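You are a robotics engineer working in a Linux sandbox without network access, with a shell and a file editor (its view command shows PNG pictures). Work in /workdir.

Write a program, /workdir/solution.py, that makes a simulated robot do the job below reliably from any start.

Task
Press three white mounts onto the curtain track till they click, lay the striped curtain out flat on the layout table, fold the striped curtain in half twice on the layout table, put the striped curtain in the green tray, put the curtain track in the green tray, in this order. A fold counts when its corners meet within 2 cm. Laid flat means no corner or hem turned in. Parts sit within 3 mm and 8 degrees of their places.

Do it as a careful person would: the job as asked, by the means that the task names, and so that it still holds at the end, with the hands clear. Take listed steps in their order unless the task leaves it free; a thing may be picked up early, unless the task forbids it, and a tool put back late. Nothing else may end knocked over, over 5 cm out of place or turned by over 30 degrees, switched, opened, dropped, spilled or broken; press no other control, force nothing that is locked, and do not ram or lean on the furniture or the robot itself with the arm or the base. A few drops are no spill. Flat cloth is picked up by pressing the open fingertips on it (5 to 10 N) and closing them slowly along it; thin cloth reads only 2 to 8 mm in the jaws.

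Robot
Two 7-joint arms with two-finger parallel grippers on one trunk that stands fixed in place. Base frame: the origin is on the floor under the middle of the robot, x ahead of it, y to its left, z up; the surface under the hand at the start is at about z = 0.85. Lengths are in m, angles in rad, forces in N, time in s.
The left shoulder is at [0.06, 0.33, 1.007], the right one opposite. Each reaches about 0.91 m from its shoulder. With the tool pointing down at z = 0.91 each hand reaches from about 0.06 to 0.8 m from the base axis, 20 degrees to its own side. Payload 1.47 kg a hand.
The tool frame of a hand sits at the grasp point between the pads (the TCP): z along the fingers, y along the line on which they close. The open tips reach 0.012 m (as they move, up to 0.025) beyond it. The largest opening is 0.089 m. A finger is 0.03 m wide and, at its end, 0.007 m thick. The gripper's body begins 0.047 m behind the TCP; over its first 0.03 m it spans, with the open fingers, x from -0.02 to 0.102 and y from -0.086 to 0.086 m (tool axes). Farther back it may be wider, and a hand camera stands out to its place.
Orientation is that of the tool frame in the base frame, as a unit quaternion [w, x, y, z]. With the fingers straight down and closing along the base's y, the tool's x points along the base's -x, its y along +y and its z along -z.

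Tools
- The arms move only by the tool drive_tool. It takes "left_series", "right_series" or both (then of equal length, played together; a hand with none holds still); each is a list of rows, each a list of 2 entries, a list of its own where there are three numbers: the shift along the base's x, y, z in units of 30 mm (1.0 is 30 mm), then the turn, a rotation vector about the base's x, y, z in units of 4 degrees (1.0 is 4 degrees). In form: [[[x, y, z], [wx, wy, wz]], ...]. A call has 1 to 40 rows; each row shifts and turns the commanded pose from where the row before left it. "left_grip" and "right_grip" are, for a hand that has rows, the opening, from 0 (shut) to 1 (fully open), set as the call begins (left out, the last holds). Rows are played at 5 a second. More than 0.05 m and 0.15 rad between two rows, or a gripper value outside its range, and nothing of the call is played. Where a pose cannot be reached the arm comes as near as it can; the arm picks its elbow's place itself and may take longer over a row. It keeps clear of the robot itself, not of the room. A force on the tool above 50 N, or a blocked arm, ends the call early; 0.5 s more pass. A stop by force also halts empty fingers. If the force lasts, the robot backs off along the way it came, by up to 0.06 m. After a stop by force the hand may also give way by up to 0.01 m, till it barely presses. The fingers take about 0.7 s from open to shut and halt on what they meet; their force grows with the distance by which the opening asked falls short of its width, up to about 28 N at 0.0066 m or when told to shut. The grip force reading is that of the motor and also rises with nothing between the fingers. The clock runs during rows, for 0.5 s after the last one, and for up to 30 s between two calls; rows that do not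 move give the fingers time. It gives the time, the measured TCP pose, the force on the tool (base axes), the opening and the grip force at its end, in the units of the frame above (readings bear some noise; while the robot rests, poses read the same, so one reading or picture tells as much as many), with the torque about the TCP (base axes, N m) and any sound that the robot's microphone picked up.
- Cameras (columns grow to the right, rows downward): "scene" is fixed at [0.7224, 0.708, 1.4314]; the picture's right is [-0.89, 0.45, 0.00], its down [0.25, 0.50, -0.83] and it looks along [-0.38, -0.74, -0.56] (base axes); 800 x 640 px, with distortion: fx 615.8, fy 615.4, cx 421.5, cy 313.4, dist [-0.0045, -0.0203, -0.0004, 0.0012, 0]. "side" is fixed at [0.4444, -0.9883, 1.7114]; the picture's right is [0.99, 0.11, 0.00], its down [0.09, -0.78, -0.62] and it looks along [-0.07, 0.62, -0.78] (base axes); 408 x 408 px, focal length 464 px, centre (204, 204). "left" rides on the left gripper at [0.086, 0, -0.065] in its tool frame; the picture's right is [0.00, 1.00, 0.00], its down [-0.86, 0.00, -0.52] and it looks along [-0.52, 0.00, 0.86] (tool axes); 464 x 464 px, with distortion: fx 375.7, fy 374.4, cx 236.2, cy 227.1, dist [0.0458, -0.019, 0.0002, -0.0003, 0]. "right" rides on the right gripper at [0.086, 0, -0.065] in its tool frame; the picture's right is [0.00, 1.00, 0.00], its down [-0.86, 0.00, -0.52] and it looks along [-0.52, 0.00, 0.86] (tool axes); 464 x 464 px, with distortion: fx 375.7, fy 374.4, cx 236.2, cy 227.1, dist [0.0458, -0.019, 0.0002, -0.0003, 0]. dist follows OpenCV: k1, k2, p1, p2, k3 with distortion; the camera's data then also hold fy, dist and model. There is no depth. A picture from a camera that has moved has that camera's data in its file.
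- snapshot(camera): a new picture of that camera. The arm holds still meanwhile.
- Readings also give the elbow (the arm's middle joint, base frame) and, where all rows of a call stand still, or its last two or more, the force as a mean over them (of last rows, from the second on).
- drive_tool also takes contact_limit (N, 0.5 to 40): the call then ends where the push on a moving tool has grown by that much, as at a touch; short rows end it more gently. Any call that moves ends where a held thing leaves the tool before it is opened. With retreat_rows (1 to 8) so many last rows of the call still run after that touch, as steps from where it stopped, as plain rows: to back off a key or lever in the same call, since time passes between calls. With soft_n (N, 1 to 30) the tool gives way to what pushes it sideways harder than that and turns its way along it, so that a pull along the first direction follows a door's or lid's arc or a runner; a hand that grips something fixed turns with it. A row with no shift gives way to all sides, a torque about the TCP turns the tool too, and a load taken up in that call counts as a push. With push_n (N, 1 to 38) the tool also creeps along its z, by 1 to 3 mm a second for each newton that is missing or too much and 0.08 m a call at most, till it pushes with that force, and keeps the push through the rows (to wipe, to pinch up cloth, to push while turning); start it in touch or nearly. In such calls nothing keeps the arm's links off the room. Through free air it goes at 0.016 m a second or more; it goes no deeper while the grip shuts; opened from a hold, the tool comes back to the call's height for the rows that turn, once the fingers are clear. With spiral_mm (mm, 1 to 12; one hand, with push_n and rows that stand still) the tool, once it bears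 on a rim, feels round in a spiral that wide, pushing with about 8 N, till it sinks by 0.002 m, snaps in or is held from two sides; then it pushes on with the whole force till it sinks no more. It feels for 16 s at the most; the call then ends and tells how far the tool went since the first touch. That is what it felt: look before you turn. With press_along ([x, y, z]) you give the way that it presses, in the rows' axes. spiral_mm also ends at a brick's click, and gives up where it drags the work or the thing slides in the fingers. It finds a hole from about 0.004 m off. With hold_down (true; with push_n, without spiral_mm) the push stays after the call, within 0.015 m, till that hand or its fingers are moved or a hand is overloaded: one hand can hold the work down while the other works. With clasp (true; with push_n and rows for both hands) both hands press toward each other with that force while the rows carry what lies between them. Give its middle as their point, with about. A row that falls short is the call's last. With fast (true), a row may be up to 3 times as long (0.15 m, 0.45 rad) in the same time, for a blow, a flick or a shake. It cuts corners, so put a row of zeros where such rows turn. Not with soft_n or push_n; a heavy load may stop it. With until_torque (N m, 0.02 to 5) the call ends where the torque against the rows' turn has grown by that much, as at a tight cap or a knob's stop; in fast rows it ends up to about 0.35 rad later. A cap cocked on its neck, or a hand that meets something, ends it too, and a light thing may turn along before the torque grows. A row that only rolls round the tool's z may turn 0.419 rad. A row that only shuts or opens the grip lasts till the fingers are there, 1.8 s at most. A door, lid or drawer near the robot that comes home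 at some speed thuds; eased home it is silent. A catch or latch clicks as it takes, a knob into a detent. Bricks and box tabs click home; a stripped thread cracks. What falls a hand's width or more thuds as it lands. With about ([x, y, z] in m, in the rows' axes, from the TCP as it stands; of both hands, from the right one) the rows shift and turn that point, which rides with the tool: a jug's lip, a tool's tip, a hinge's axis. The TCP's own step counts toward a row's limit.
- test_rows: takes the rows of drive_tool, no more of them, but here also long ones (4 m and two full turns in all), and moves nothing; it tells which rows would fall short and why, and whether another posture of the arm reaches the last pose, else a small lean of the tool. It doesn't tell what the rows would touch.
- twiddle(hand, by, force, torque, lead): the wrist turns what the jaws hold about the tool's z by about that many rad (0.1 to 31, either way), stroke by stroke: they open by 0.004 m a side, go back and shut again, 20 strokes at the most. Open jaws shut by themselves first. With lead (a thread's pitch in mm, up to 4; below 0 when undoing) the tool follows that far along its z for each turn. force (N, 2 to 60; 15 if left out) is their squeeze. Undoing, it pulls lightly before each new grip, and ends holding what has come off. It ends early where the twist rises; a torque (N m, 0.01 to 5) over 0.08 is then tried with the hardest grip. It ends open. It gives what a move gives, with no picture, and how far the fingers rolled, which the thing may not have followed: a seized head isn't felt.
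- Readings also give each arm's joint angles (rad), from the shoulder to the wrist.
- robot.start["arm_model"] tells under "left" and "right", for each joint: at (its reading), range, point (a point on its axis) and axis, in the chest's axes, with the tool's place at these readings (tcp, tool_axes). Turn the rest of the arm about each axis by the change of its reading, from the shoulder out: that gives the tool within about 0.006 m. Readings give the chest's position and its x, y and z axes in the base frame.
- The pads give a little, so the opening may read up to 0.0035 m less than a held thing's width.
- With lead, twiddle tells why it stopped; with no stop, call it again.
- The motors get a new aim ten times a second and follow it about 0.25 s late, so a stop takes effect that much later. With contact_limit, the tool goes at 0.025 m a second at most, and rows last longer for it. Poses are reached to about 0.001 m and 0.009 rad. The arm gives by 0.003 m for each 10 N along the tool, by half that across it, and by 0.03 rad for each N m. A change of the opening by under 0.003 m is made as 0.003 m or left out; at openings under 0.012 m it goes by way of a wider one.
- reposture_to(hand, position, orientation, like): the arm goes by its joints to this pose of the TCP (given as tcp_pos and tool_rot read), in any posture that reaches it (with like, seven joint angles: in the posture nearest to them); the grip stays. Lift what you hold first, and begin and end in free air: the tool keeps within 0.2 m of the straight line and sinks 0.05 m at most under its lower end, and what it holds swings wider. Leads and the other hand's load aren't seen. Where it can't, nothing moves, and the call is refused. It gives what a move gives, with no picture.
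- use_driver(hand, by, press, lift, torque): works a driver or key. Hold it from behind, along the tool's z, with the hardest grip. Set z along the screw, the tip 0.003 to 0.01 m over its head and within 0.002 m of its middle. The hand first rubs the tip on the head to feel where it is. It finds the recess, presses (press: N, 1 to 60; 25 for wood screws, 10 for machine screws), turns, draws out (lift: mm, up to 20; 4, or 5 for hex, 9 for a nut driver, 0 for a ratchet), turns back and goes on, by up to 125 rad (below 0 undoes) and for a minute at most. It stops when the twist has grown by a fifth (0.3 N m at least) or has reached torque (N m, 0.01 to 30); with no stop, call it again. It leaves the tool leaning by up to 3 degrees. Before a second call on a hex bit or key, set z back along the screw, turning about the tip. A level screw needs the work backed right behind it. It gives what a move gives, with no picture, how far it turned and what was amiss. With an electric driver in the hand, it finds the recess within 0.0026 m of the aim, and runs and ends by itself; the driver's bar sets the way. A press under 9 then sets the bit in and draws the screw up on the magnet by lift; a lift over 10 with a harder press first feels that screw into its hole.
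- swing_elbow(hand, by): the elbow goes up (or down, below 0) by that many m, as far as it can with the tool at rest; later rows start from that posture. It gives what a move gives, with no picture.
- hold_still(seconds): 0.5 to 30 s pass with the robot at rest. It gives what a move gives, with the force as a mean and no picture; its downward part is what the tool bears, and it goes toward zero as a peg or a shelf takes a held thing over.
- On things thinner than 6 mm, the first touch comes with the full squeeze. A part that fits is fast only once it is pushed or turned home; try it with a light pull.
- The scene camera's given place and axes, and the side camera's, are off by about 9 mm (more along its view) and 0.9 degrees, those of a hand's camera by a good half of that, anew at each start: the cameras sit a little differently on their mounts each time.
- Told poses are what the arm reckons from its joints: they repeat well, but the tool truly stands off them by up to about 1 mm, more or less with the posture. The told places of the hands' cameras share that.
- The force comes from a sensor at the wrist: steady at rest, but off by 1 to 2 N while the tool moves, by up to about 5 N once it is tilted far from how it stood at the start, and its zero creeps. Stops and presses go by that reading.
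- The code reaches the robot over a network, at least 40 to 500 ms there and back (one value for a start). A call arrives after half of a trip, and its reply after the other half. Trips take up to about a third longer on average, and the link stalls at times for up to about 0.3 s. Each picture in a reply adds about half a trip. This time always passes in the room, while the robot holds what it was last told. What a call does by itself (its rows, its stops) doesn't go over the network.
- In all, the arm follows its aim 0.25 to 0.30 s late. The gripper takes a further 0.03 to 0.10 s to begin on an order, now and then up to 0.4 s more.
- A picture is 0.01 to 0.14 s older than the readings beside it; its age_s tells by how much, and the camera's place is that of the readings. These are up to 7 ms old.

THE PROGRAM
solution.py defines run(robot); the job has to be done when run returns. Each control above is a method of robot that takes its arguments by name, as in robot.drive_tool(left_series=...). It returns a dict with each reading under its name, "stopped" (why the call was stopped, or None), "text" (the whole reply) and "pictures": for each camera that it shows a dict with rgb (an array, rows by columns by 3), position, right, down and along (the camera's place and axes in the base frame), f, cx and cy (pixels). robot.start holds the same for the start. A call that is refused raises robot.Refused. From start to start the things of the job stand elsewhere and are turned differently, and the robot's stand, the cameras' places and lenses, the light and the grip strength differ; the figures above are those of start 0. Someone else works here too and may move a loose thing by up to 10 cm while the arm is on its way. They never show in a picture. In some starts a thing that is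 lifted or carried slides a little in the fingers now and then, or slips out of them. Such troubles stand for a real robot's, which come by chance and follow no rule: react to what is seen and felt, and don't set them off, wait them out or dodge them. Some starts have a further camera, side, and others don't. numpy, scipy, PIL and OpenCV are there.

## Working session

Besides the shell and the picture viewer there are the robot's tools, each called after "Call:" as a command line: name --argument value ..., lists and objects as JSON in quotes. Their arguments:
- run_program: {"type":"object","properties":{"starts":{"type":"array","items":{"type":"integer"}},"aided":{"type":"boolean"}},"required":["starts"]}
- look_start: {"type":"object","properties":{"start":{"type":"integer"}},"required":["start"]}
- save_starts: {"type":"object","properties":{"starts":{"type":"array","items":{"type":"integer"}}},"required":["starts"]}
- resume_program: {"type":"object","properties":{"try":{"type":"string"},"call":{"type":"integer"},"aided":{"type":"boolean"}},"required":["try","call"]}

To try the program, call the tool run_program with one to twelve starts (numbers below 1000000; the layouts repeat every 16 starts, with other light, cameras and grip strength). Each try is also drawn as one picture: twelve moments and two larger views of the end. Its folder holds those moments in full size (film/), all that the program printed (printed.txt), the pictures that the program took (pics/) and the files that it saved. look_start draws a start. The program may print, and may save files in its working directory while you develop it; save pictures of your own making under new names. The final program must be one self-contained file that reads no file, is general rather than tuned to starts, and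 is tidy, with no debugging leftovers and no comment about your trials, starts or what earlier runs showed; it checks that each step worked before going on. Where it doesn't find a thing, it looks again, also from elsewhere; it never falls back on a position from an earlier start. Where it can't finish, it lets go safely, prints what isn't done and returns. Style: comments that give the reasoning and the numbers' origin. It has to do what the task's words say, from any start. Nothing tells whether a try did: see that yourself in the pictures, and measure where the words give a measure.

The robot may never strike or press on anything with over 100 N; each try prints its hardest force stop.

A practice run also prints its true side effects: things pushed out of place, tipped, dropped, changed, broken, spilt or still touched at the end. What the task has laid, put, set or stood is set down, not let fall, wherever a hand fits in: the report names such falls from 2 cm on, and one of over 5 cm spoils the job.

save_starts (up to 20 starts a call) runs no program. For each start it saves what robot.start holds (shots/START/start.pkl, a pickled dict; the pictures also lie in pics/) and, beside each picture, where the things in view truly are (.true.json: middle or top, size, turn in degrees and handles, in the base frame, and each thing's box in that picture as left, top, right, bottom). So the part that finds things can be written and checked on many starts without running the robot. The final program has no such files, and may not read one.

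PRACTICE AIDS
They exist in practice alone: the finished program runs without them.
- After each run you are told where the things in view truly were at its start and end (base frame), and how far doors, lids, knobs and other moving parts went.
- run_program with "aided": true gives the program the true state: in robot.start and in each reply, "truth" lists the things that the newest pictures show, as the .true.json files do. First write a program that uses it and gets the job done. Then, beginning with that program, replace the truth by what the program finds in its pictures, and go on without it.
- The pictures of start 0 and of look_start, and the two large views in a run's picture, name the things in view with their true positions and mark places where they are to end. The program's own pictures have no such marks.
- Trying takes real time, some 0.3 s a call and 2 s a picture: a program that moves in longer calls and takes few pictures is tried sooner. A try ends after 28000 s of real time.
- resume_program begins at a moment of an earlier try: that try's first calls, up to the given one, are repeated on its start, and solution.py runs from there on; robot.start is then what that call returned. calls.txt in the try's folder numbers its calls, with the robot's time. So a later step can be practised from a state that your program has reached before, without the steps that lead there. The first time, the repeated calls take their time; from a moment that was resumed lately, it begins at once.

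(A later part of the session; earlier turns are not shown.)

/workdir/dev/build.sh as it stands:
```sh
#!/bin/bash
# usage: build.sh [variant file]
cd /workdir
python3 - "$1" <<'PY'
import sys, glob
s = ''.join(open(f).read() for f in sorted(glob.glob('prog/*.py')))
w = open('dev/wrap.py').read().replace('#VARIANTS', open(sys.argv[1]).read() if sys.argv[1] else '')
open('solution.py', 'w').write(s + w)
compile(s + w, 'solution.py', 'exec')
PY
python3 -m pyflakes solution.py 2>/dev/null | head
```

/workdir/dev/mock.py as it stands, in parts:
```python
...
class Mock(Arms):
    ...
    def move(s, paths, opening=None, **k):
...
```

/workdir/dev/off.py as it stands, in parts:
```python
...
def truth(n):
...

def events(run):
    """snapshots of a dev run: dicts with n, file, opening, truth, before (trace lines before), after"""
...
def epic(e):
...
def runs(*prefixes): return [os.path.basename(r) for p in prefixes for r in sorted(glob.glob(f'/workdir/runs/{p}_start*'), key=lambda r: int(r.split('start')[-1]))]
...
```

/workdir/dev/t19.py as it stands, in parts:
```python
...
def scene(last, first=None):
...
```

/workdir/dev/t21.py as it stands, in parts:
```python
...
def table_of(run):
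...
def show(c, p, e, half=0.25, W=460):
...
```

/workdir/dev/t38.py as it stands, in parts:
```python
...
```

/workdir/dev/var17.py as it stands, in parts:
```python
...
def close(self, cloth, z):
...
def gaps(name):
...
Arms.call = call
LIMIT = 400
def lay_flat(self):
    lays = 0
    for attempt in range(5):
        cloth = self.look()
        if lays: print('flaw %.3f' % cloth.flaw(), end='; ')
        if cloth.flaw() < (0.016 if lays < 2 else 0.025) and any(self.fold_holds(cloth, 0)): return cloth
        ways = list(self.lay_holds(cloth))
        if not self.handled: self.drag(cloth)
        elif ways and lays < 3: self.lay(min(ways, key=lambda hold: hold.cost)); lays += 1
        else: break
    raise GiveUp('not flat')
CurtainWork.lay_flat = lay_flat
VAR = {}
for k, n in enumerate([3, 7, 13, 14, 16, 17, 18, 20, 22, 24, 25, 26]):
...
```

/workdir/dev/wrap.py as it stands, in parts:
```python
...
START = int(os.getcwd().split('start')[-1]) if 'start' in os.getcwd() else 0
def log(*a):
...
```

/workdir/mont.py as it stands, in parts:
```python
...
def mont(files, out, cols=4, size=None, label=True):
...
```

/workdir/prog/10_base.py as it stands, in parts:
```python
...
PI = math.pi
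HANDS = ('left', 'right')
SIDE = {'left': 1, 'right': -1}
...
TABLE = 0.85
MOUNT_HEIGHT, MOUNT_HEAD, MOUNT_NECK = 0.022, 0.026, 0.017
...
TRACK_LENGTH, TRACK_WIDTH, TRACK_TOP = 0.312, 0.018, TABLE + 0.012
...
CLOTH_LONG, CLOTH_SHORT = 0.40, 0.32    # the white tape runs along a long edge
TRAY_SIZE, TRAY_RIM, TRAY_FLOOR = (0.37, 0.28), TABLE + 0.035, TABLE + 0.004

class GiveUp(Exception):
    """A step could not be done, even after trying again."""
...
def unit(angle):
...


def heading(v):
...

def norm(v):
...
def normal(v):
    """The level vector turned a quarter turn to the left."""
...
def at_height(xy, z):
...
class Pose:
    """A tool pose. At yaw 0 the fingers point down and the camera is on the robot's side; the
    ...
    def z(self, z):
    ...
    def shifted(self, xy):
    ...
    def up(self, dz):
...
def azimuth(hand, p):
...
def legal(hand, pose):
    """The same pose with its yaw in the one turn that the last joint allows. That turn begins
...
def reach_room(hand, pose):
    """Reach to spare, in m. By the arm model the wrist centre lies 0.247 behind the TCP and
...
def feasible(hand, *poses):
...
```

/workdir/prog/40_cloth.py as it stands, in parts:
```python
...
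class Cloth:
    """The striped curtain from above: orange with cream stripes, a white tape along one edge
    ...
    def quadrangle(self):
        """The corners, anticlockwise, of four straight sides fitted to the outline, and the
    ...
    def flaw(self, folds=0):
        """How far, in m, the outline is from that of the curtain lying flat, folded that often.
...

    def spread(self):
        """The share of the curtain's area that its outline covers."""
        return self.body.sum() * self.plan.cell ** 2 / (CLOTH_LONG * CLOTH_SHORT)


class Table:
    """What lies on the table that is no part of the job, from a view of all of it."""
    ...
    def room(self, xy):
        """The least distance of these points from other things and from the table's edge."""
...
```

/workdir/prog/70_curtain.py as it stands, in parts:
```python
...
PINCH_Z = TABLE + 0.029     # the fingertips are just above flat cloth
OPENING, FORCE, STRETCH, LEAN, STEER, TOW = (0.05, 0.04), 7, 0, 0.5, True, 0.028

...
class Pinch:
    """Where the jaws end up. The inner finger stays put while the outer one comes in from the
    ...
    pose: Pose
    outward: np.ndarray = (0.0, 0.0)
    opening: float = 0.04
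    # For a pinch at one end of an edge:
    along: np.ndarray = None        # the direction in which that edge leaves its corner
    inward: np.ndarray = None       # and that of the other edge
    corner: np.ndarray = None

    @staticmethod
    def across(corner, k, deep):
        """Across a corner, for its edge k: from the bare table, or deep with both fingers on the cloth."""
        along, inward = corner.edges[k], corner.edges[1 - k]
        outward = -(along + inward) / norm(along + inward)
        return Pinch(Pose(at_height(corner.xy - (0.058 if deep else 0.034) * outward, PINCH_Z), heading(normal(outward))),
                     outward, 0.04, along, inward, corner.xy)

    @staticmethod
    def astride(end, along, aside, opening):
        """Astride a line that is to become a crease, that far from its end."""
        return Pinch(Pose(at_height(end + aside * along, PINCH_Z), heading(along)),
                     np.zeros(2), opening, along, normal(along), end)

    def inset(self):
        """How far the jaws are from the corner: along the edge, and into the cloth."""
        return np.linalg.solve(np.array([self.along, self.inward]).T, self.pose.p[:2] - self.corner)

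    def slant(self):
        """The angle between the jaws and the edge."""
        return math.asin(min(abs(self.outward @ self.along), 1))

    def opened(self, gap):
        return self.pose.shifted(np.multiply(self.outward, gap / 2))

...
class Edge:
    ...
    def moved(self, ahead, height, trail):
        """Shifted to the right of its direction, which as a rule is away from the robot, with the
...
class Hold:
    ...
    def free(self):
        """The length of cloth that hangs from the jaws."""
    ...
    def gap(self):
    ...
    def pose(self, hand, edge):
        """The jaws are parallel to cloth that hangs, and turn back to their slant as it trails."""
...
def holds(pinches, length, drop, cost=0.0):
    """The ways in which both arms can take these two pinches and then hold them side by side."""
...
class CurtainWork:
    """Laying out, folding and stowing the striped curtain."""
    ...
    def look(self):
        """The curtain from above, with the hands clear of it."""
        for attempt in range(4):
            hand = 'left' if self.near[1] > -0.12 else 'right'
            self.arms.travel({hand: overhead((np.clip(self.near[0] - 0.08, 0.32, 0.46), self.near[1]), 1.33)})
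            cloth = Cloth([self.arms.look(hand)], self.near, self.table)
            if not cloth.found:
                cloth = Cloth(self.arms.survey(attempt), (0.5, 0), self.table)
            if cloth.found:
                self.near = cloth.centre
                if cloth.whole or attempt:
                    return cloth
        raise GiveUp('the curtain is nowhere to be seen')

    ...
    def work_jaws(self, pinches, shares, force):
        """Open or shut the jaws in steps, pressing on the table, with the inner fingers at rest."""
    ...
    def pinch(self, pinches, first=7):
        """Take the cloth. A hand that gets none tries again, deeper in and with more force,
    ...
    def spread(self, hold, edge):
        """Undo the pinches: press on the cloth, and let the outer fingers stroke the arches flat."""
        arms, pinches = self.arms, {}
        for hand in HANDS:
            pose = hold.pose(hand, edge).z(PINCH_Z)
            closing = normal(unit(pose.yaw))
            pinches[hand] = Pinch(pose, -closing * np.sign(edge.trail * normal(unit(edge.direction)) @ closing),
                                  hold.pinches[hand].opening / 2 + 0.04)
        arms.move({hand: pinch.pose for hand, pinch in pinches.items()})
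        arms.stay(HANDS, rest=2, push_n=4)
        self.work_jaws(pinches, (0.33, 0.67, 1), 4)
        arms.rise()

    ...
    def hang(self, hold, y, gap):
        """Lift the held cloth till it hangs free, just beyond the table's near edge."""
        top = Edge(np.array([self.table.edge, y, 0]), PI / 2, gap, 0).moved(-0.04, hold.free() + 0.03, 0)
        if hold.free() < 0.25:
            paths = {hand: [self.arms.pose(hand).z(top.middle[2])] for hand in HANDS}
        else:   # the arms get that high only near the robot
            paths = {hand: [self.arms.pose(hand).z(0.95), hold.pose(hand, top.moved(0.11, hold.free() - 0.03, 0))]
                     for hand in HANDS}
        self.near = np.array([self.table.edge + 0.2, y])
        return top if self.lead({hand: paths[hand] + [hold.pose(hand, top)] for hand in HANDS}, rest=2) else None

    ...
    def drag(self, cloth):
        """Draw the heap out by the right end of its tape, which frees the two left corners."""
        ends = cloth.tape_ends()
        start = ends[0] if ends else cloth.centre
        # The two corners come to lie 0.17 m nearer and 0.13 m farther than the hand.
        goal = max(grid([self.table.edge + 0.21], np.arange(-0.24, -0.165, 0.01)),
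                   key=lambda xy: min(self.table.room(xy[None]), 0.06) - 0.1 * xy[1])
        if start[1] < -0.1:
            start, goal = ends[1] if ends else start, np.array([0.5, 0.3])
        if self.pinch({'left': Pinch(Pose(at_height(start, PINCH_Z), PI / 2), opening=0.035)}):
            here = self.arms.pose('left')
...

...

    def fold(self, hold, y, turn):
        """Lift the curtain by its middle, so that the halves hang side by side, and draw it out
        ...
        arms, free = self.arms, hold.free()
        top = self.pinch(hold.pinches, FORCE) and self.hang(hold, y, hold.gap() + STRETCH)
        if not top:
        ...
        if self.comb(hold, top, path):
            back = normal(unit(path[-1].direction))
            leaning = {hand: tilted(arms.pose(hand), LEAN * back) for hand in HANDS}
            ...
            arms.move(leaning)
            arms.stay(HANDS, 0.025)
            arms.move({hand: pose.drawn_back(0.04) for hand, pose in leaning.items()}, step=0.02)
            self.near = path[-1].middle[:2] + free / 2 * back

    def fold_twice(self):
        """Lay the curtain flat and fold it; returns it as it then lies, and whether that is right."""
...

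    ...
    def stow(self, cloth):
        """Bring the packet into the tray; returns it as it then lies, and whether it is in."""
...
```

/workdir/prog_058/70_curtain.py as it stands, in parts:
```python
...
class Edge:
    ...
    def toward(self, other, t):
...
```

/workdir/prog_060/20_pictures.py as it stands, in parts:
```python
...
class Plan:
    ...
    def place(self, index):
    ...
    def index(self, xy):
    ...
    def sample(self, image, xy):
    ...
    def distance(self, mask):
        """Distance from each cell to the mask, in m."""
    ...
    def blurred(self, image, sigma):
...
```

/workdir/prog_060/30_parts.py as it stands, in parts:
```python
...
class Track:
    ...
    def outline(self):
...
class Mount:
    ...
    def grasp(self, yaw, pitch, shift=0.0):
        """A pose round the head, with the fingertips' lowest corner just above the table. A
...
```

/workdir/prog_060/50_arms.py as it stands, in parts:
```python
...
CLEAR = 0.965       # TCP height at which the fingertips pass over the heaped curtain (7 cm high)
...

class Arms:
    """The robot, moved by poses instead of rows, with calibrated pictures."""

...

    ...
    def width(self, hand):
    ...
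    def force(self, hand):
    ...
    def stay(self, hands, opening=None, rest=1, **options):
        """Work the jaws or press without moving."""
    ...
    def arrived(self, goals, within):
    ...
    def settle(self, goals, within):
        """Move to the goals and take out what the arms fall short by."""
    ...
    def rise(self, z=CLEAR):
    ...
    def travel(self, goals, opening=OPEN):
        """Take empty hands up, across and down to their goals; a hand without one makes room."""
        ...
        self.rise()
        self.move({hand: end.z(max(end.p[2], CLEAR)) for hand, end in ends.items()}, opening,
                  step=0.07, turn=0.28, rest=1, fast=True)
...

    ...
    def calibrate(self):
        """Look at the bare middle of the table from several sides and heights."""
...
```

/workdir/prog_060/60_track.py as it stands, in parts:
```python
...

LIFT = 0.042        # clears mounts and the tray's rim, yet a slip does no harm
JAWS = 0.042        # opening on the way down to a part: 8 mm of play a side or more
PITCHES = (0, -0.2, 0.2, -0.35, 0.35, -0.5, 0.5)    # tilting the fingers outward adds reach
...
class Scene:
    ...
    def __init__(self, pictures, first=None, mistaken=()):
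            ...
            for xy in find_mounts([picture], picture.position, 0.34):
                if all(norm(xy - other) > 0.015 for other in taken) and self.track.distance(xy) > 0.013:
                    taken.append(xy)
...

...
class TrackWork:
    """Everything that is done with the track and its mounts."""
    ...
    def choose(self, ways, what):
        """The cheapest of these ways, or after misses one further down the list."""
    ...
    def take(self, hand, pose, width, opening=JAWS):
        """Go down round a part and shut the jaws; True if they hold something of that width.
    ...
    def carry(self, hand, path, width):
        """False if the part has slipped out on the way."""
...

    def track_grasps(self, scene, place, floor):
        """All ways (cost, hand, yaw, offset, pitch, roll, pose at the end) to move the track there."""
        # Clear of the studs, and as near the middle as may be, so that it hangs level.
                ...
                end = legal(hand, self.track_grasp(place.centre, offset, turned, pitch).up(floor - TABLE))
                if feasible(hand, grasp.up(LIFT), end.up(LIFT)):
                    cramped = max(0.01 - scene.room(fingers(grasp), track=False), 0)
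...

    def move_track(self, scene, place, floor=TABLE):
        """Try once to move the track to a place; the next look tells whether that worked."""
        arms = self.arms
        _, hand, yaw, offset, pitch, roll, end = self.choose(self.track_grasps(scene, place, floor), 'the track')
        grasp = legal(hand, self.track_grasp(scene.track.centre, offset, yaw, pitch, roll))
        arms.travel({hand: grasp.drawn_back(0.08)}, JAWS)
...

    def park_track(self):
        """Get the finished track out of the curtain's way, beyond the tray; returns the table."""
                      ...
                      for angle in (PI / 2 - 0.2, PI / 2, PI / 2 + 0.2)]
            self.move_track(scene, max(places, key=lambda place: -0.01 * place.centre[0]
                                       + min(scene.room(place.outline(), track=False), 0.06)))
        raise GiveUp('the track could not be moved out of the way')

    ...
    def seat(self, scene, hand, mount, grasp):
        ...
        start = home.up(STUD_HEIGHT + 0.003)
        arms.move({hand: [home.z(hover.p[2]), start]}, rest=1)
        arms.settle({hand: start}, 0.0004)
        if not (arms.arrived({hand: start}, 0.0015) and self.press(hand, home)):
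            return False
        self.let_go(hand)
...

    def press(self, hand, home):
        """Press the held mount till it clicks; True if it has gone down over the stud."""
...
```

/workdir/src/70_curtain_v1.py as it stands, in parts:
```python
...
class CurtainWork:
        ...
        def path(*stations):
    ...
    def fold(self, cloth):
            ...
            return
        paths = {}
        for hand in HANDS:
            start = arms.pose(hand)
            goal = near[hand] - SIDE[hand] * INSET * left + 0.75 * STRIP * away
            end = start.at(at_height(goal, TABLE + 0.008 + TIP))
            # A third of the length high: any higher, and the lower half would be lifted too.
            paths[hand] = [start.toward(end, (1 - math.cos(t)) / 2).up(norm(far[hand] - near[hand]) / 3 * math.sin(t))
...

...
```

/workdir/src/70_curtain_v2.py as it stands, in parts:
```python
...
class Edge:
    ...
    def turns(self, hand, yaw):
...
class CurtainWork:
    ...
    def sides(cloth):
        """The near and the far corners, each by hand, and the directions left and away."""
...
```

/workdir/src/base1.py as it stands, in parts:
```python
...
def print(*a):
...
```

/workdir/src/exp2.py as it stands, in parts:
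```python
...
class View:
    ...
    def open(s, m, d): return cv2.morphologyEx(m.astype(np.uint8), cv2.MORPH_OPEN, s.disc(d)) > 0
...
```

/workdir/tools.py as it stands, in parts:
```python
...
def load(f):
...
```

```bash
cd /workdir/dev; cat > t39.py <<'E'
from t21 import *
ims = []
for run in runs('063'):
    ev = events(run)
    es = [e for e in ev if any(a.startswith('> fold 0 0') for a in e['after'])]
    if not es: continue
    e = es[0]; p = epic(e); T = e['curtain'][:, :2]; c = Cloth([p], T.mean(0), table_of(run))
    out = []
    for (i, j, k) in ((1, 0, 2), (2, 3, 1)):
        a, b = T[i], T[j]; d = (b - a) / norm(b - a); inw = (T[k] - T[i]) / norm(T[k] - T[i])
        u = np.arange(0, norm(b - a), 0.001)
        prof = c.plan.sample(c.plan.pale, a + u[None, :, None] * d + np.arange(0.035, 0.055, 0.002)[:, None, None] * inw).mean(0)
        prof = cv2.GaussianBlur(prof[None].astype(np.float32), (0, 0), 2)[0]
        pk = [n for n in range(3, len(u) - 3) if prof[n] == prof[max(n - 10, 0):n + 10].max() and prof[n] > np.percentile(prof, 30) + 0.5]
        out.append(f'{int(1000 * norm(b - a))} {pk}')
    print(run, *out, sep='\n   ')
    ims.append(show(c, p, e, 0.23, 420))
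mont(ims[:9], '/workdir/view/m.png', 3)
E
python3 t39.py
```

```text
063_start7
   406 [37, 75, 112, 149, 187, 224, 262, 299, 335, 371]
   407 [37, 74, 111, 149, 186, 223, 261, 298, 335, 371]
063_start13
   401 [36, 73, 110, 147, 185, 222, 260, 297, 333, 369]
   397 [35, 72, 110, 148, 186, 223, 261, 298, 336, 373]
063_start14
   404 [36, 73, 110, 148, 185, 222, 260, 296, 333, 368]
   412 [36, 74, 112, 149, 187, 224, 262, 299, 336, 372]
063_start16
   400 [37, 74, 111, 148, 185, 222, 260, 296, 333, 369]
   411 [33, 71, 108, 146, 183, 220, 258, 295, 333, 370]
063_start17
   398 [40, 77, 114, 151, 189, 227, 265, 301, 338, 374]
   413 [38, 75, 113, 151, 188, 226, 263, 301, 338, 375]
063_start18
   393 [38, 76, 113, 150, 188, 225, 263, 299, 336, 370]
   406 [35, 72, 110, 147, 185, 223, 260, 298, 335, 372]
063_start20
   403 [39, 76, 113, 151, 188, 225, 262, 299, 336, 372]
   416 [39, 76, 114, 152, 189, 227, 265, 302, 340, 377]
063_start22
   398 [5, 35, 73, 110, 147, 184, 221, 259, 295, 331, 367]
   411 [37, 74, 111, 149, 187, 224, 261, 298, 335, 371]
063_start24
   404 [37, 74, 111, 149, 186, 224, 262, 298, 335, 371]
   409 [38, 75, 113, 151, 188, 226, 263, 301, 337, 373]
063_start25
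   404 [43, 80, 117, 154, 191, 228, 265, 301, 337, 373]
   408 [39, 76, 113, 151, 189, 226, 263, 300, 336, 374]
```

View /workdir/view/m.png

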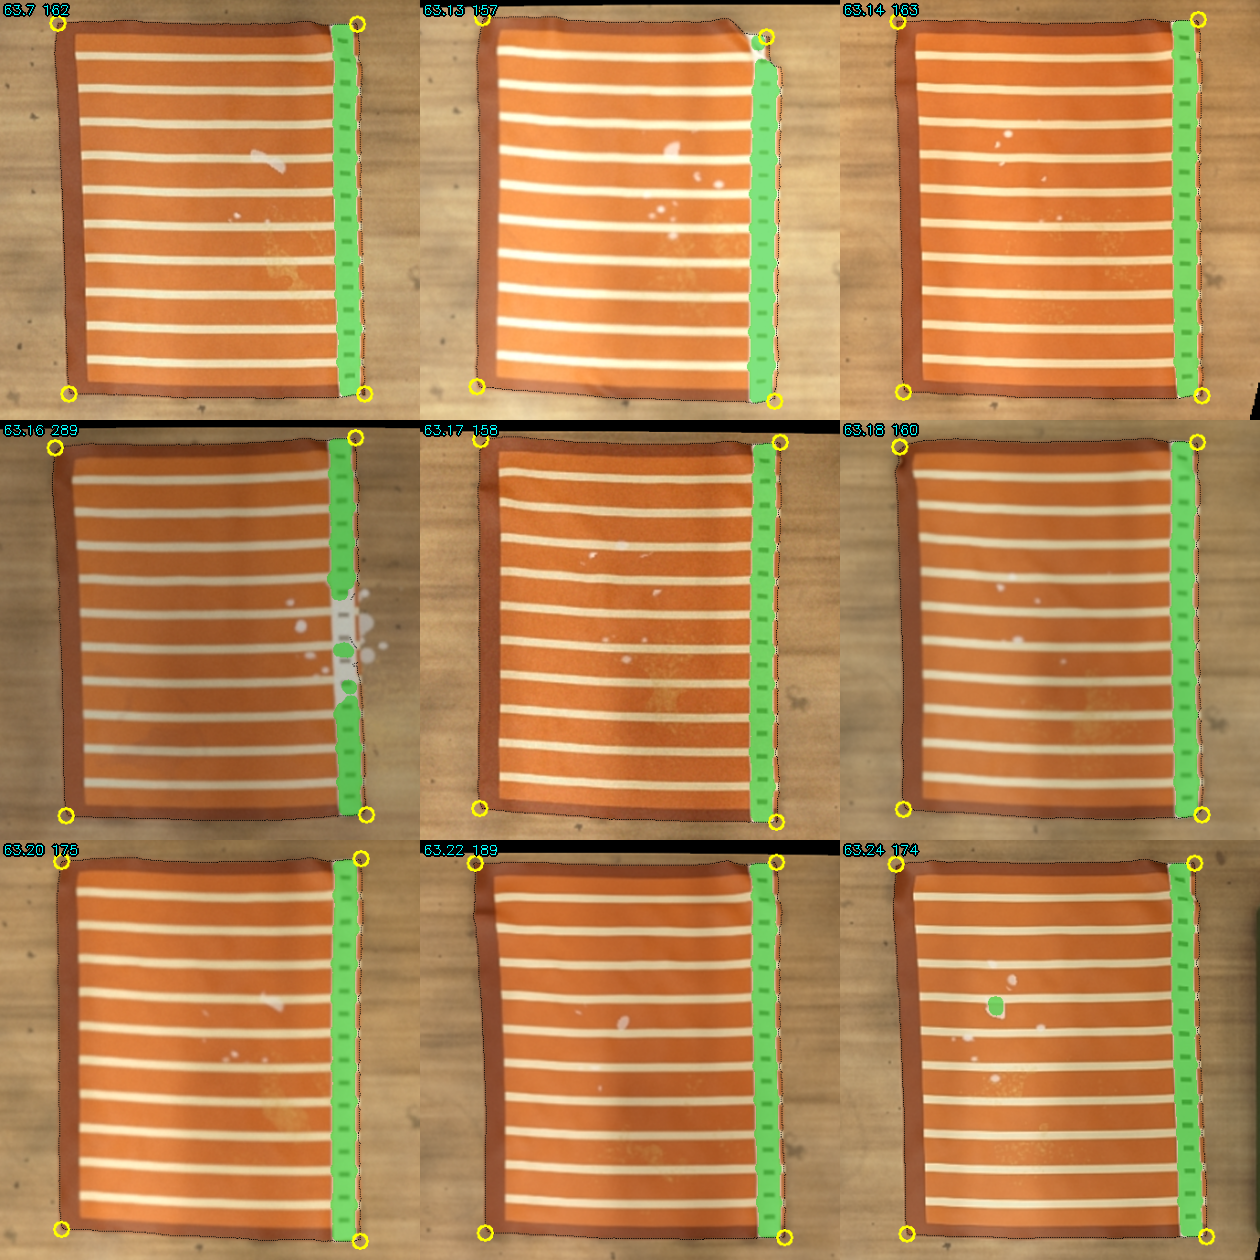

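```bash
cd /workdir/dev; cat > t40.py <<'E'
from t21 import *
for run in runs('063'):
    ev = events(run); n = int(run.split('start')[1])
    tx = [t for t in truth(n) if t['name'] == 'layout table'][0]; tx = tx.get('top', tx.get('centre'))[0]
    out = []
    for e in [e for e in ev if any(a.startswith('< cloth') for a in e['after'])][:5]:
        out.append(round(Table([epic(e)]).edge - tx, 3))
    try: print(run, tx, round(table_of(run).edge - tx, 3), out)
    except IndexError: pass
E
python3 t40.py; python3 - <<'E'
import json,glob
for f in glob.glob('/workdir/shots/0/pics/*scene.true.json'):
    for t in json.load(open(f)):
        if 'table' in t['name']: print(t)
E
```

```text
063_start3 0.54 -0.29 [np.float64(-0.29), np.float64(-0.288)]
063_start7 0.54 -0.288 [np.float64(-0.29), np.float64(-0.288), np.float64(-0.29), np.float64(-0.29), np.float64(-0.29)]
063_start13 0.49 -0.286 [np.float64(-0.29), np.float64(-0.29), np.float64(-0.292), np.float64(-0.29), np.float64(-0.292)]
063_start14 0.54 -0.29 [np.float64(-0.29), np.float64(-0.29), np.float64(-0.29), np.float64(-0.292), np.float64(-0.292)]
063_start16 0.44 -0.25 [np.float64(-0.288), np.float64(-0.29), np.float64(-0.29), np.float64(-0.29), np.float64(-0.288)]
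063_start17 0.49 -0.286 [np.float64(-0.286), np.float64(-0.286), np.float64(-0.288), np.float64(-0.288), np.float64(-0.286)]
063_start18 0.44 -0.26 [np.float64(-0.286), np.float64(-0.286), np.float64(-0.288), np.float64(-0.286), np.float64(-0.286)]
063_start20 0.49 -0.288 [np.float64(-0.29), np.float64(-0.29), np.float64(-0.29), np.float64(-0.29), np.float64(-0.29)]
063_start22 0.44 -0.258 [np.float64(-0.288), np.float64(-0.29), np.float64(-0.29), np.float64(-0.29), np.float64(-0.288)]
063_start24 0.49 -0.29 [np.float64(-0.288), np.float64(-0.29), np.float64(-0.29), np.float64(-0.29), np.float64(-0.29)]
063_start25 0.44 -0.254 [np.float64(-0.284), np.float64(-0.286), np.float64(-0.288), np.float64(-0.286), np.float64(-0.286)]Traceback (most recent call last):
  File "<stdin>", line 4, in <module>
TypeError: string indices must be integers, not 'str'
```

```bash
cd /workdir; python3 - <<'E'
import glob,re
for f in sorted(glob.glob('runs/0[56]*_start*/log.txt')):
    if f[5:8] not in ('058','059','060','063'): continue
    on=False; out=[]
    L=open(f).read().split('\n')
    for i,l in enumerate(L):
        if l.startswith('> move_track'): on=True; tgt=re.findall(r'-?\d\.\d+',l)[:2]
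        if on and l.startswith('< take True'):
            for k in L[i:i+6]:
                m=re.search(r'T track \[[^\]]*, ([\d.]+)\] y\S+ t(\d+)',k)
                if m: out.append(f'{float(m.group(1))*1000-860:.0f}/t{m.group(2)}'); break
            on=False
    print(f[5:-8].replace('_start','.'), *out, end=' | ')
E
```

```text
058.11 42/t1 40/t0 | 058.12 42/t0 42/t0 42/t0 | 058.13 42/t1 41/t0 42/t0 | 058.14 42/t0 42/t1 | 058.15 42/t0 43/t1 | 058.16 43/t1 41/t0 | 058.17 42/t0 42/t1 | 058.22 43/t0 | 058.25 41/t0 42/t0 | 058.3 42/t9 0/t0 43/t1 42/t1 | 058.5 41/t0 39/t2 | 058.7 42/t0 0/t0 41/t0 43/t0 | 059.0 42/t0 41/t1 | 059.1 42/t0 41/t0 | 059.10 43/t0 41/t0 | 059.11 43/t0 41/t0 | 059.12 41/t0 41/t0 | 059.15 43/t0 40/t1 | 059.2 42/t0 42/t1 | 059.4 43/t0 40/t0 | 059.5 0/t0 43/t0 41/t0 42/t0 | 059.6 42/t0 42/t0 | 059.8 42/t0 42/t0 | 059.9 41/t0 41/t1 | 060.13 41/t1 42/t0 | 060.14 41/t0 | 060.16 42/t1 42/t1 | 060.17 42/t1 42/t0 | 060.18 43/t0 42/t0 | 060.20 41/t1 41/t0 | 060.22 43/t1 42/t0 | 060.24 42/t0 42/t0 | 060.25 41/t1 42/t1 | 060.26 42/t0 43/t0 | 060.3 0/t0 41/t6 42/t1 | 060.7 41/t1 42/t0 | 063.13 43/t1 42/t0 | 063.14 42/t0 | 063.16 42/t0 38/t3 | 063.17 42/t1 41/t1 | 063.18 42/t0 42/t0 | 063.20 42/t0 42/t0 | 063.22 42/t1 0/t0 38/t2 | 063.24 41/t1 42/t0 | 063.25 41/t0 42/t0 | 063.26 0/t0 41/t1 | 063.3 40/t8 42/t0 | 063.7 42/t0 42/t1 | 
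```

```bash
cd /workdir; cp -r prog prog_063; python3 - <<'E'
p='prog/60_track.py'; s=open(p).read()
s=s.replace("""LIFT = 0.042        # clears mounts and the tray's rim, yet a slip does no harm
""","""LIFT = 0.042        # clears mounts and track, yet a slip does no harm
TRACK_LIFT = 0.05   # the track's ends have to clear the tray's rim even if it sags in the jaws
""")
s=s.replace("""if all(norm(xy - other) > 0.015 for other in taken) and self.track.distance(xy) > 0.013:""",
"""if all(norm(xy - other) > 0.015 for other in taken) and self.track.distance(xy) > 0.013 \\
                        and xy[0] > table.edge:""")
s=s.replace("""    def track_grasps(self, scene, place, floor):
""","""    def track_grasps(self, scene, place, floor, detour):
""")
s=s.replace("""if feasible(hand, grasp.up(LIFT), end.up(LIFT)):""","""if feasible(hand, grasp.up(LIFT), end.up(LIFT), end.up(LIFT).shifted(detour)):""")
s=s.replace("""    def move_track(self, scene, place, floor=TABLE):
        \"\"\"Try once to move the track to a place; the next look tells whether that worked.\"\"\"
""","""    def move_track(self, scene, place, floor=TABLE, detour=(0, 0)):
        \"\"\"Try once to move the track to a place, coming in from `detour` off it. The next look
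        tells whether that worked.\"\"\"
""")
s=s.replace("self.choose(self.track_grasps(scene, place, floor), 'the track')","self.choose(\n            self.track_grasps(scene, place, floor, detour), 'the track')")
s=s.replace("""        if self.take(hand, grasp, TRACK_WIDTH, 0.032 if roll else JAWS) \\
                and self.carry(hand, [grasp.up(LIFT), end.z(grasp.p[2] + LIFT)], TRACK_WIDTH):
""","""        path = [pose.z(grasp.p[2] + TRACK_LIFT) for pose in (grasp, end.shifted(detour), end)]
        if self.take(hand, grasp, TRACK_WIDTH, 0.032 if roll else JAWS) and self.carry(hand, path, TRACK_WIDTH):
""")
s=s.replace("""            self.move_track(scene, max(places, key=lambda place: -0.01 * place.centre[0]
                                       + min(scene.room(place.outline(), track=False), 0.06)))
""","""            place = max(places, key=lambda place: min(scene.room(place.outline(), track=False), 0.06)
                        - 0.01 * place.centre[0])
            self.move_track(scene, place, detour=(-0.045, 0.28))       # round the tray's corner
""")
s=s.replace("""        arms.move({hand: [home.z(hover.p[2]), start]}, rest=1)
        arms.settle({hand: start}, 0.0004)
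        if not (arms.arrived({hand: start}, 0.0015) and self.press(hand, home)):
""","""        if not self.carry(hand, [home.z(hover.p[2]), start], MOUNT_HEAD) or arms.force(hand)[2] > 5:
            return False
        arms.settle({hand: start}, 0.0004)
        if not (arms.arrived({hand: start}, 0.0015) and self.press(hand, home)):
""")
open(p,'w').write(s)

p='prog/40_cloth.py'; s=open(p).read()
s=s.replace("""    def spread(self):
""","""    def between_stripes(self, xy, long):
        \"\"\"The point nearest to xy, in the direction `long`, that is midway between two stripes.\"\"\"
        along = np.arange(-1.5, 1.5, 0.02) * STRIPE_PITCH
        cream = self.plan.sample(self.plan.blurred(self.plan.pale, 0.003), xy + along[:, None] * long)
        return xy + np.angle(-cream @ np.exp(2j * PI * along / STRIPE_PITCH)) / (2 * PI) * STRIPE_PITCH * long

    def spread(self):
""")
open(p,'w').write(s)
p='prog/10_base.py'; s=open(p).read()
s=s.replace("TRAY_SIZE, TRAY_RIM","STRIPE_PITCH = 0.0373                   # ten stripes, set evenly about the middle\nTRAY_SIZE, TRAY_RIM",1)
open(p,'w').write(s)

p='prog/70_curtain.py'; s=open(p).read()
s=s.replace("OPENING, FORCE, STRETCH, LEAN, STEER, TOW = (0.05, 0.04), 7, 0, 0.5, True, 0.028","OPENING, SQUARE, STEER, TOW = (0.04, 0.04), 0.5, 0.12, 0.028")
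s=s.replace("""            cloth = Cloth([self.arms.look(hand)], self.near, self.table)
""","""            pictures = [self.arms.look(hand)]
            if not self.handled:    # the surveys do not always reach the table's edge
                self.table.edge = min(self.table.edge, Table(pictures).edge)
            cloth = Cloth(pictures, self.near, self.table)
""")
s=s.replace(".moved(-0.04, hold.free() + 0.03, 0)",".moved(-0.045, hold.free() + 0.03, 0)")
a=s.index("    @staticmethod\n    def fold_holds"); b=s.index("    def fold(self")
s=s[:a]+'''    @staticmethod
    def fold_holds(cloth, folds):
        """Ways to take the curtain by the line that halves its long sides."""
        box = cloth.quadrangle()[0]
        a, b, c, d = np.roll(box, int(norm(box[1] - box[0]) < norm(box[2] - box[1])), 0)
        long, short = (b - a + c - d) / 2, (c + d - a - b) / 2
        middle, along = box.mean(0), normal(long) / norm(long)
        if folds == 0:      # a pucker near one end would mislead the outline, but not the stripes
            right, left = (cloth.between_stripes(middle + way * 0.36 * short, long / norm(long)) for way in (-1, 1))
            middle, along = (left + right) / 2, unit(heading(SQUARE * along + (1 - SQUARE) * (left - right) / norm(left - right)))
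        length = short @ along
        # With a camera between them the hands have to be 0.175 apart.
        aside = min((length - 0.175) / 2, 0.018)
        pinches = [Pinch.astride(middle - way * length / 2 * along, way * along, aside, OPENING[folds]) for way in (1, -1)]
        return [hold for hold in holds(pinches, length, norm(long) / 2 - 0.02) if hold.turns['left'] == 0 or not folds]

'''+s[b:]
s=s.replace("self.pinch(hold.pinches, FORCE) and self.hang(hold, y, hold.gap() + STRETCH)","self.pinch(hold.pinches) and self.hang(hold, y, hold.gap())")
a=s.index("            back = normal(unit(path[-1].direction))"); b=s.index("    def fold_twice")
s=s[:a]+'''            arms.stay(HANDS, 0.025)
            arms.rise()
            self.near = path[-1].moved(-free / 2, 0, 0).middle[:2]

'''+s[b:]
open(p,'w').write(s)
E
cd dev; cat > t41.py <<'E'
from mock import *
import off
for run in runs('063'):
    es = [e for e in events(run) if any(a.startswith('> fold 0 0') for a in e['after'])]
    if not es: continue
    e = es[0]; p = epic(e); T = e['curtain'][:, :2]; c = Cloth([p], T.mean(0), table_of(run))
    for sq in (0, 0.5):
        off.SQUARE = sq
        h = CurtainWork.fold_holds(c, 0)[0]
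        print(run, sq, [round(1000 * (h.pinches[k].corner[0] - T[i][0])) for k, i in (('left', 1), ('right', 2))], end=' ')
    print()
E
python3 t41.py
```

```text
063_start7 0 [206, 204] 063_start7 0.5 [203, 208] 
063_start13 0 [204, 204] 063_start13 0.5 [201, 207] 
063_start14 0 [204, 206] 063_start14 0.5 [201, 208] 
063_start16 0 [204, 201] 063_start16 0.5 [202, 203] 
063_start17 0 [208, 207] 063_start17 0.5 [205, 209] 
063_start18 0 [207, 203] 063_start18 0.5 [204, 206] 
063_start20 0 [206, 208] 063_start20 0.5 [204, 211] 
063_start22 0 [202, 205] 063_start22 0.5 [199, 209] 
063_start24 0 [204, 207] 063_start24 0.5 [202, 209] 
063_start25 0 [209, 207] 063_start25 0.5 [207, 209] 
```

```bash
cd /workdir; python3 - <<'E'
s=open('dev/var17.py').read()
a=s.index('VAR = {}')
s=s[:a]+'''
TRIALS = [(0.04, 7, 0, 0, 4), (0.04, 12, 0, 0, 4), (0.05, 12, 0, 0, 4), (0.04, 7, 1, 0, 4), (0.04, 7, 0, 0.3, 4), (0.06, 7, 0, 0, 4),
          (0.04, 4.5, 0, 0, 4), (0.046, 7, 0, 0, 4), (0.04, 7, 0, 0, 1), (0.05, 7, 0, 0.3, 4), (0.034, 12, 0, 0, 4), (0.052, 7, 1, 0, 4)]
def corners_now():
    t = [t for t in PROXY.truth or [] if t['name'] == 'striped curtain']
    return (np.array(t[0]['own_corners'])[:, :2] * 1000).round().astype(int).tolist() if t else None
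def trial(self, base, opening, force, sided, dyaw, steps, keep=False):
    arms = self.arms
    ps = {}
    for h, p in base.items():
        out = normal(unit(p.pose.yaw)) * np.sign(normal(unit(p.pose.yaw))[1]) * sided
        ps[h] = Pinch(replace(p.pose, yaw=p.pose.yaw + dyaw * SIDE[h]).shifted(-out * opening / 2), out, opening)
    arms.move({h: p.opened(opening).up(0.02) for h, p in ps.items()}, opening, rest=1)
    arms.move({h: p.opened(opening) for h, p in ps.items()}, step=0.03)
    arms.stay(HANDS, rest=2, push_n=force)
    self.work_jaws(ps, np.linspace(1, 0, steps + 1)[1:], force)
    arms.move({h: arms.pose(h).up(0.008) for h in HANDS}, rest=2)
    w = [[round(arms.width(h) * 1000, 1) for h in HANDS]]
    if max(w[0]) > 6:
        box = [h for h in HANDS if arms.width(h) > 0.006]
        arms.move({h: ps[h].pose for h in box}); arms.stay(box, rest=2, push_n=force)
        if START % 2: arms.stay(box, 0.016, push_n=force); arms.stay(box, 0, rest=2, push_n=force)
        else:
            arms.move({h: [replace(arms.pose(h), yaw=arms.pose(h).yaw + d) for d in (0.3, -0.3, 0)] for h in box})
        arms.move({h: arms.pose(h).up(0.008) for h in box}, rest=2)
        w.append([round(arms.width(h) * 1000, 1) for h in HANDS])
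    log('TRIAL', (opening, force, sided, dyaw, steps), w, corners_now())
    if keep and 2.6 < w[-1][1] < 5 and 1 < w[-1][0]: return True
    arms.move({h: p.pose for h, p in ps.items()}); arms.stay(HANDS, rest=2, push_n=force)
    self.work_jaws(ps, (0.5, 1), force)
    arms.move({h: arms.pose(h).up(0.02) for h in HANDS})
    log('UNDONE', corners_now())
_pinch = CurtainWork.pinch
def pinch(self, pinches, first=7):
    if not getattr(self, 'second', 0) or len(pinches) < 2: return _pinch(self, pinches, first)
    self.second = 0
    for h, p in pinches.items(): p.pose = legal(h, p.pose)
    self.arms.travel({h: p.pose.z(0.945) for h, p in pinches.items()}, 0.04)
    for k in range(11): trial(self, pinches, *TRIALS[(k + K) % 12])
    for k in (0, 1, 7, 4):
        if trial(self, pinches, *TRIALS[k], keep=True): return True
    raise GiveUp('no pinch')
CurtainWork.pinch = pinch
def well_folded(self, cloth, folds):
    self.second = folds == 1
    log('> checked', folds); close(self, cloth, 1.15 if folds == 1 else 1.07)
    log('FOLD', folds, gaps(f'F{folds}'))
    return cloth.flaw(folds) < 0.05
CurtainWork.well_folded = well_folded
STARTS = [3, 7, 13, 14, 16, 17, 18, 20, 22, 24, 25, 26]
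def run(robot):
    global OPENING, SQUARE, STEER, TOW, LIMIT, K
    K = STARTS.index(START)
    OPENING, SQUARE, STEER, TOW = ((0.04, 0.046, 0.035)[K % 3], 0.04), (0, 0.4)[K % 2], (0.12, 0)[K // 2 % 2], 0.024
    print(OPENING, SQUARE, STEER, end=' ')
    arms = Arms(robot); arms.calibrate(); work = TrackWork(arms)
    try:
        curtain = CurtainWork(arms, work.park_track()); print('parked at %d;' % PROXY.clock, end=' '); LIMIT = PROXY.clock + 420
        d = dict(curtain.table.__dict__); d['plan'] = dict(d['plan'].__dict__)
        import pickle; pickle.dump((arms.errors, d), open('state.pkl', 'wb'))
        cloth, ok = curtain.fold_twice(); print('t%d' % PROXY.clock, end='; ')
        if ok:
            cloth, ok = curtain.stow(cloth); gaps('tray'); print(ok, 't%d' % PROXY.clock)
    except GiveUp as t: print('Not done', t)
    except Late: return print('late')
'''
s=s.replace("LIMIT = 400","LIMIT = 300").replace("        else: break\n    raise GiveUp('not flat')","        elif lays < 3: self.drag(cloth)\n        else: break\n    raise GiveUp('not flat')")
open('dev/var18.py','w').write(s)
E
dev/build.sh dev/var18.py; cd dev; python3 t38.py | tail -3; python3 t21.py 63.3:156 2>&1 | tail -1; python3 ls.py 063_start3 2>/dev/null | tail -8 | cut -c1-300
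```

```text
 l [525, -57, 889] yaw 3.14 room 2.45 0.105 r [350, -57, 889] yaw -3.14 room 2.39 0.302 
 l [525, -57, 965] yaw 3.14 room 2.45 0.082 r [350, -57, 965] yaw -3.14 room 2.39 0.267 
[0.43704049 0.01445951]
132 < scene [ .7356 -.4081] 1.7706 loose [] bare [] edge .25
132 > lay_flat
134 < cloth flaw .225 rag .027 box [[.412 .191] [.571 .065] [.599 .269] [.429 .336]] corners [([.395 .213] 0 0 ([.584 .08] 1 0 ([.616 .273] 1 0 ([.592 .296] 1 0 ([.496 .334] 0 0 ([.407 .269] 0 0]
134 > drag
134 > pinch
    T curtain [[.455 .136 .851] [.4 .04 .851] [.504 -.265 .851] [.681 -.012 .851]] top .891 open .49
156 < cloth flaw inf rag .046 box [[.445 -.278] [.655 -.046] [.274 .232] [.374 .176]] corners [([.456 -.268] 1 0 ([.617 .048] 0 0 ([.522 .105] 0 0 ([.43 .15] 0 0]
156 END cpu 17.2730
```

View /workdir/view/m.png

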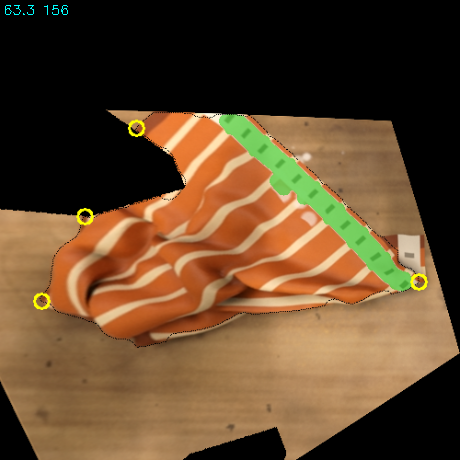

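```bash
cd /workdir; awk '/^\[14[5-9] /{p=1} p' runs/063_start3/log.txt | grep -v "   T" | cut -c1-330
```

```text
[145 drive l1 {'left_grip': 0.67} t=209 real 8]   | l [0.4597, -0.2395, 0.905] F[-0.4, 0.0, -0.2] w0.06 gf0.1
   J l [0.9, 1.0, 0.1, 0.8, -0.1, 1.4, -0.6] e[0.22, 0.11, 1.13] r [0.4, -0.7, -0.5, 2.2, -0.3, 1.6, 0.0] e[-0.08, -0.42, 1.25]
[146 drive l2 {} t=211 real 2]  
   J l [1.1, 1.1, -0.5, 0.4, 0.4, 1.7, -0.7] e[0.22, 0.1, 1.1] r [0.4, -0.7, -0.5, 2.2, -0.3, 1.6, 0.0] e[-0.08, -0.42, 1.25]
> look
[147 drive l10 r10 {'fast': True, 'left_grip': 1.0, 'right_grip': 1.0} t=212 real 2]  
   J l [0.9, 1.3, -0.5, -0.0, 0.5, 1.9, -0.5] e[0.26, 0.11, 1.05] r [0.4, -0.7, -0.5, 2.2, -0.3, 1.6, 0.0] e[-0.08, -0.42, 1.25]
[148 drive l15 {} t=213 real 1]  
   J l [0.9, 1.3, -0.5, -0.1, 0.5, 1.9, -0.5] e[0.26, 0.11, 1.05] r [0.4, -0.7, -0.5, 2.2, -0.3, 1.6, 0.0] e[-0.08, -0.42, 1.25]
[149 drive l15 {} t=214 real 1]  
   J l [0.9, 1.3, -0.5, -0.1, 0.5, 1.9, -0.5] e[0.26, 0.12, 1.05] r [0.4, -0.7, -0.5, 2.2, -0.3, 1.6, 0.0] e[-0.08, -0.42, 1.25]
[150 drive l15 {} t=215 real 1]  
   J l [0.9, 1.3, -0.5, -0.1, 0.5, 1.9, -0.5] e[0.26, 0.11, 1.06] r [0.4, -0.7, -0.5, 2.2, -0.3, 1.6, 0.0] e[-0.08, -0.42, 1.25]
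[151 snaps  {'camera': 'left'} t=215 real 1]  
[152 drive l7 r7 {'fast': True, 'left_grip': 1.0, 'right_grip': 1.0} t=216 real 2]  
   J l [0.9, 1.2, -0.5, -0.1, 0.5, 1.9, -0.5] e[0.26, 0.12, 1.06] r [0.4, -0.7, -0.5, 2.2, -0.3, 1.6, 0.0] e[-0.08, -0.42, 1.25]
[153 drive l13 {} t=217 real 3]  
   J l [0.9, 1.2, -0.5, -0.1, 0.5, 2.0, -0.4] e[0.26, 0.12, 1.07] r [0.4, -0.7, -0.5, 2.2, -0.3, 1.6, 0.0] e[-0.08, -0.42, 1.25]
[154 drive l13 {} t=218 real 3]  
   J l [0.9, 1.2, -0.5, -0.1, 0.5, 2.0, -0.4] e[0.26, 0.12, 1.07] r [0.4, -0.7, -0.5, 2.2, -0.3, 1.6, 0.0] e[-0.08, -0.42, 1.25]
[155 drive l12 {} t=219 real 3]  
   J l [0.9, 1.2, -0.5, -0.1, 0.5, 2.0, -0.4] e[0.26, 0.12, 1.07] r [0.4, -0.7, -0.5, 2.2, -0.3, 1.6, 0.0] e[-0.08, -0.42, 1.25]
[156 snaps  {'camera': 'left'} t=219 real 1]  
< cloth flaw inf rag 0.046 box [[0.445, -0.278], [0.655, -0.046], [0.274, 0.232], [0.374, 0.176]] corners [([0.456, -0.268], 1, 0), ([0.617, 0.048], 0, 0), ([0.522, 0.105], 0, 0), ([0.43, 0.15], 0, 0)]
END cpu 17.273005361
```

```bash
cd /workdir; python3 - <<'E'
p='prog/50_arms.py'; s=open(p).read()
old=s[s.index("        self.move({hand: end.z(max(end.p[2], CLEAR)) for hand, end in ends.items()}, opening,"):s.index("        for hand in HANDS:\n            self.unwind")]
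new='''        paths = {}
        for hand, end in ends.items():
            end = end.z(max(end.p[2], CLEAR))
            paths[hand] = [drawn_in(hand, self.pose(hand).toward(end, t)) for t in (0.2, 0.6)] + [end]
        self.move(paths, opening, step=0.07, turn=0.28, rest=1, fast=True)
'''
s=s.replace(old,new)
s=s.replace('''class Arms:
''','''def drawn_in(hand, pose):
    """The pose brought nearer the shoulder if it is at the end of the reach, where an arm stalls."""
    return pose.shifted(min(reach_room(hand, pose) - 0.04, 0) * unit(azimuth(hand, pose.p)))


class Arms:
''')
open(p,'w').write(s)
p='prog/70_curtain.py'; s=open(p).read()
s=s.replace("""key=lambda xy: min(self.table.room(xy[None]), 0.06) - 0.1 * xy[1])""","""key=lambda xy: min(self.table.room(xy[None]), 0.06) - 0.1 * xy[1]
                   + min(reach_room('left', Pose(at_height(xy, CLEAR), 0)), 0.01))""")
open(p,'w').write(s)
E
dev/build.sh dev/var18.py; cd dev; python3 t38.py | tail -2; python3 -c "
from off import *
for y in (-.24,-.22,-.2): print(reach_room('left', Pose([.46,y,CLEAR],0)))"
```

```text
 l [525, -57, 965] yaw 3.14 room 2.45 0.082 r [350, -57, 965] yaw -3.14 room 2.39 0.267 
[0.43704049 0.01445951]
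-0.0043423012632762825
0.011089485794746667
0.026286147440324648
```

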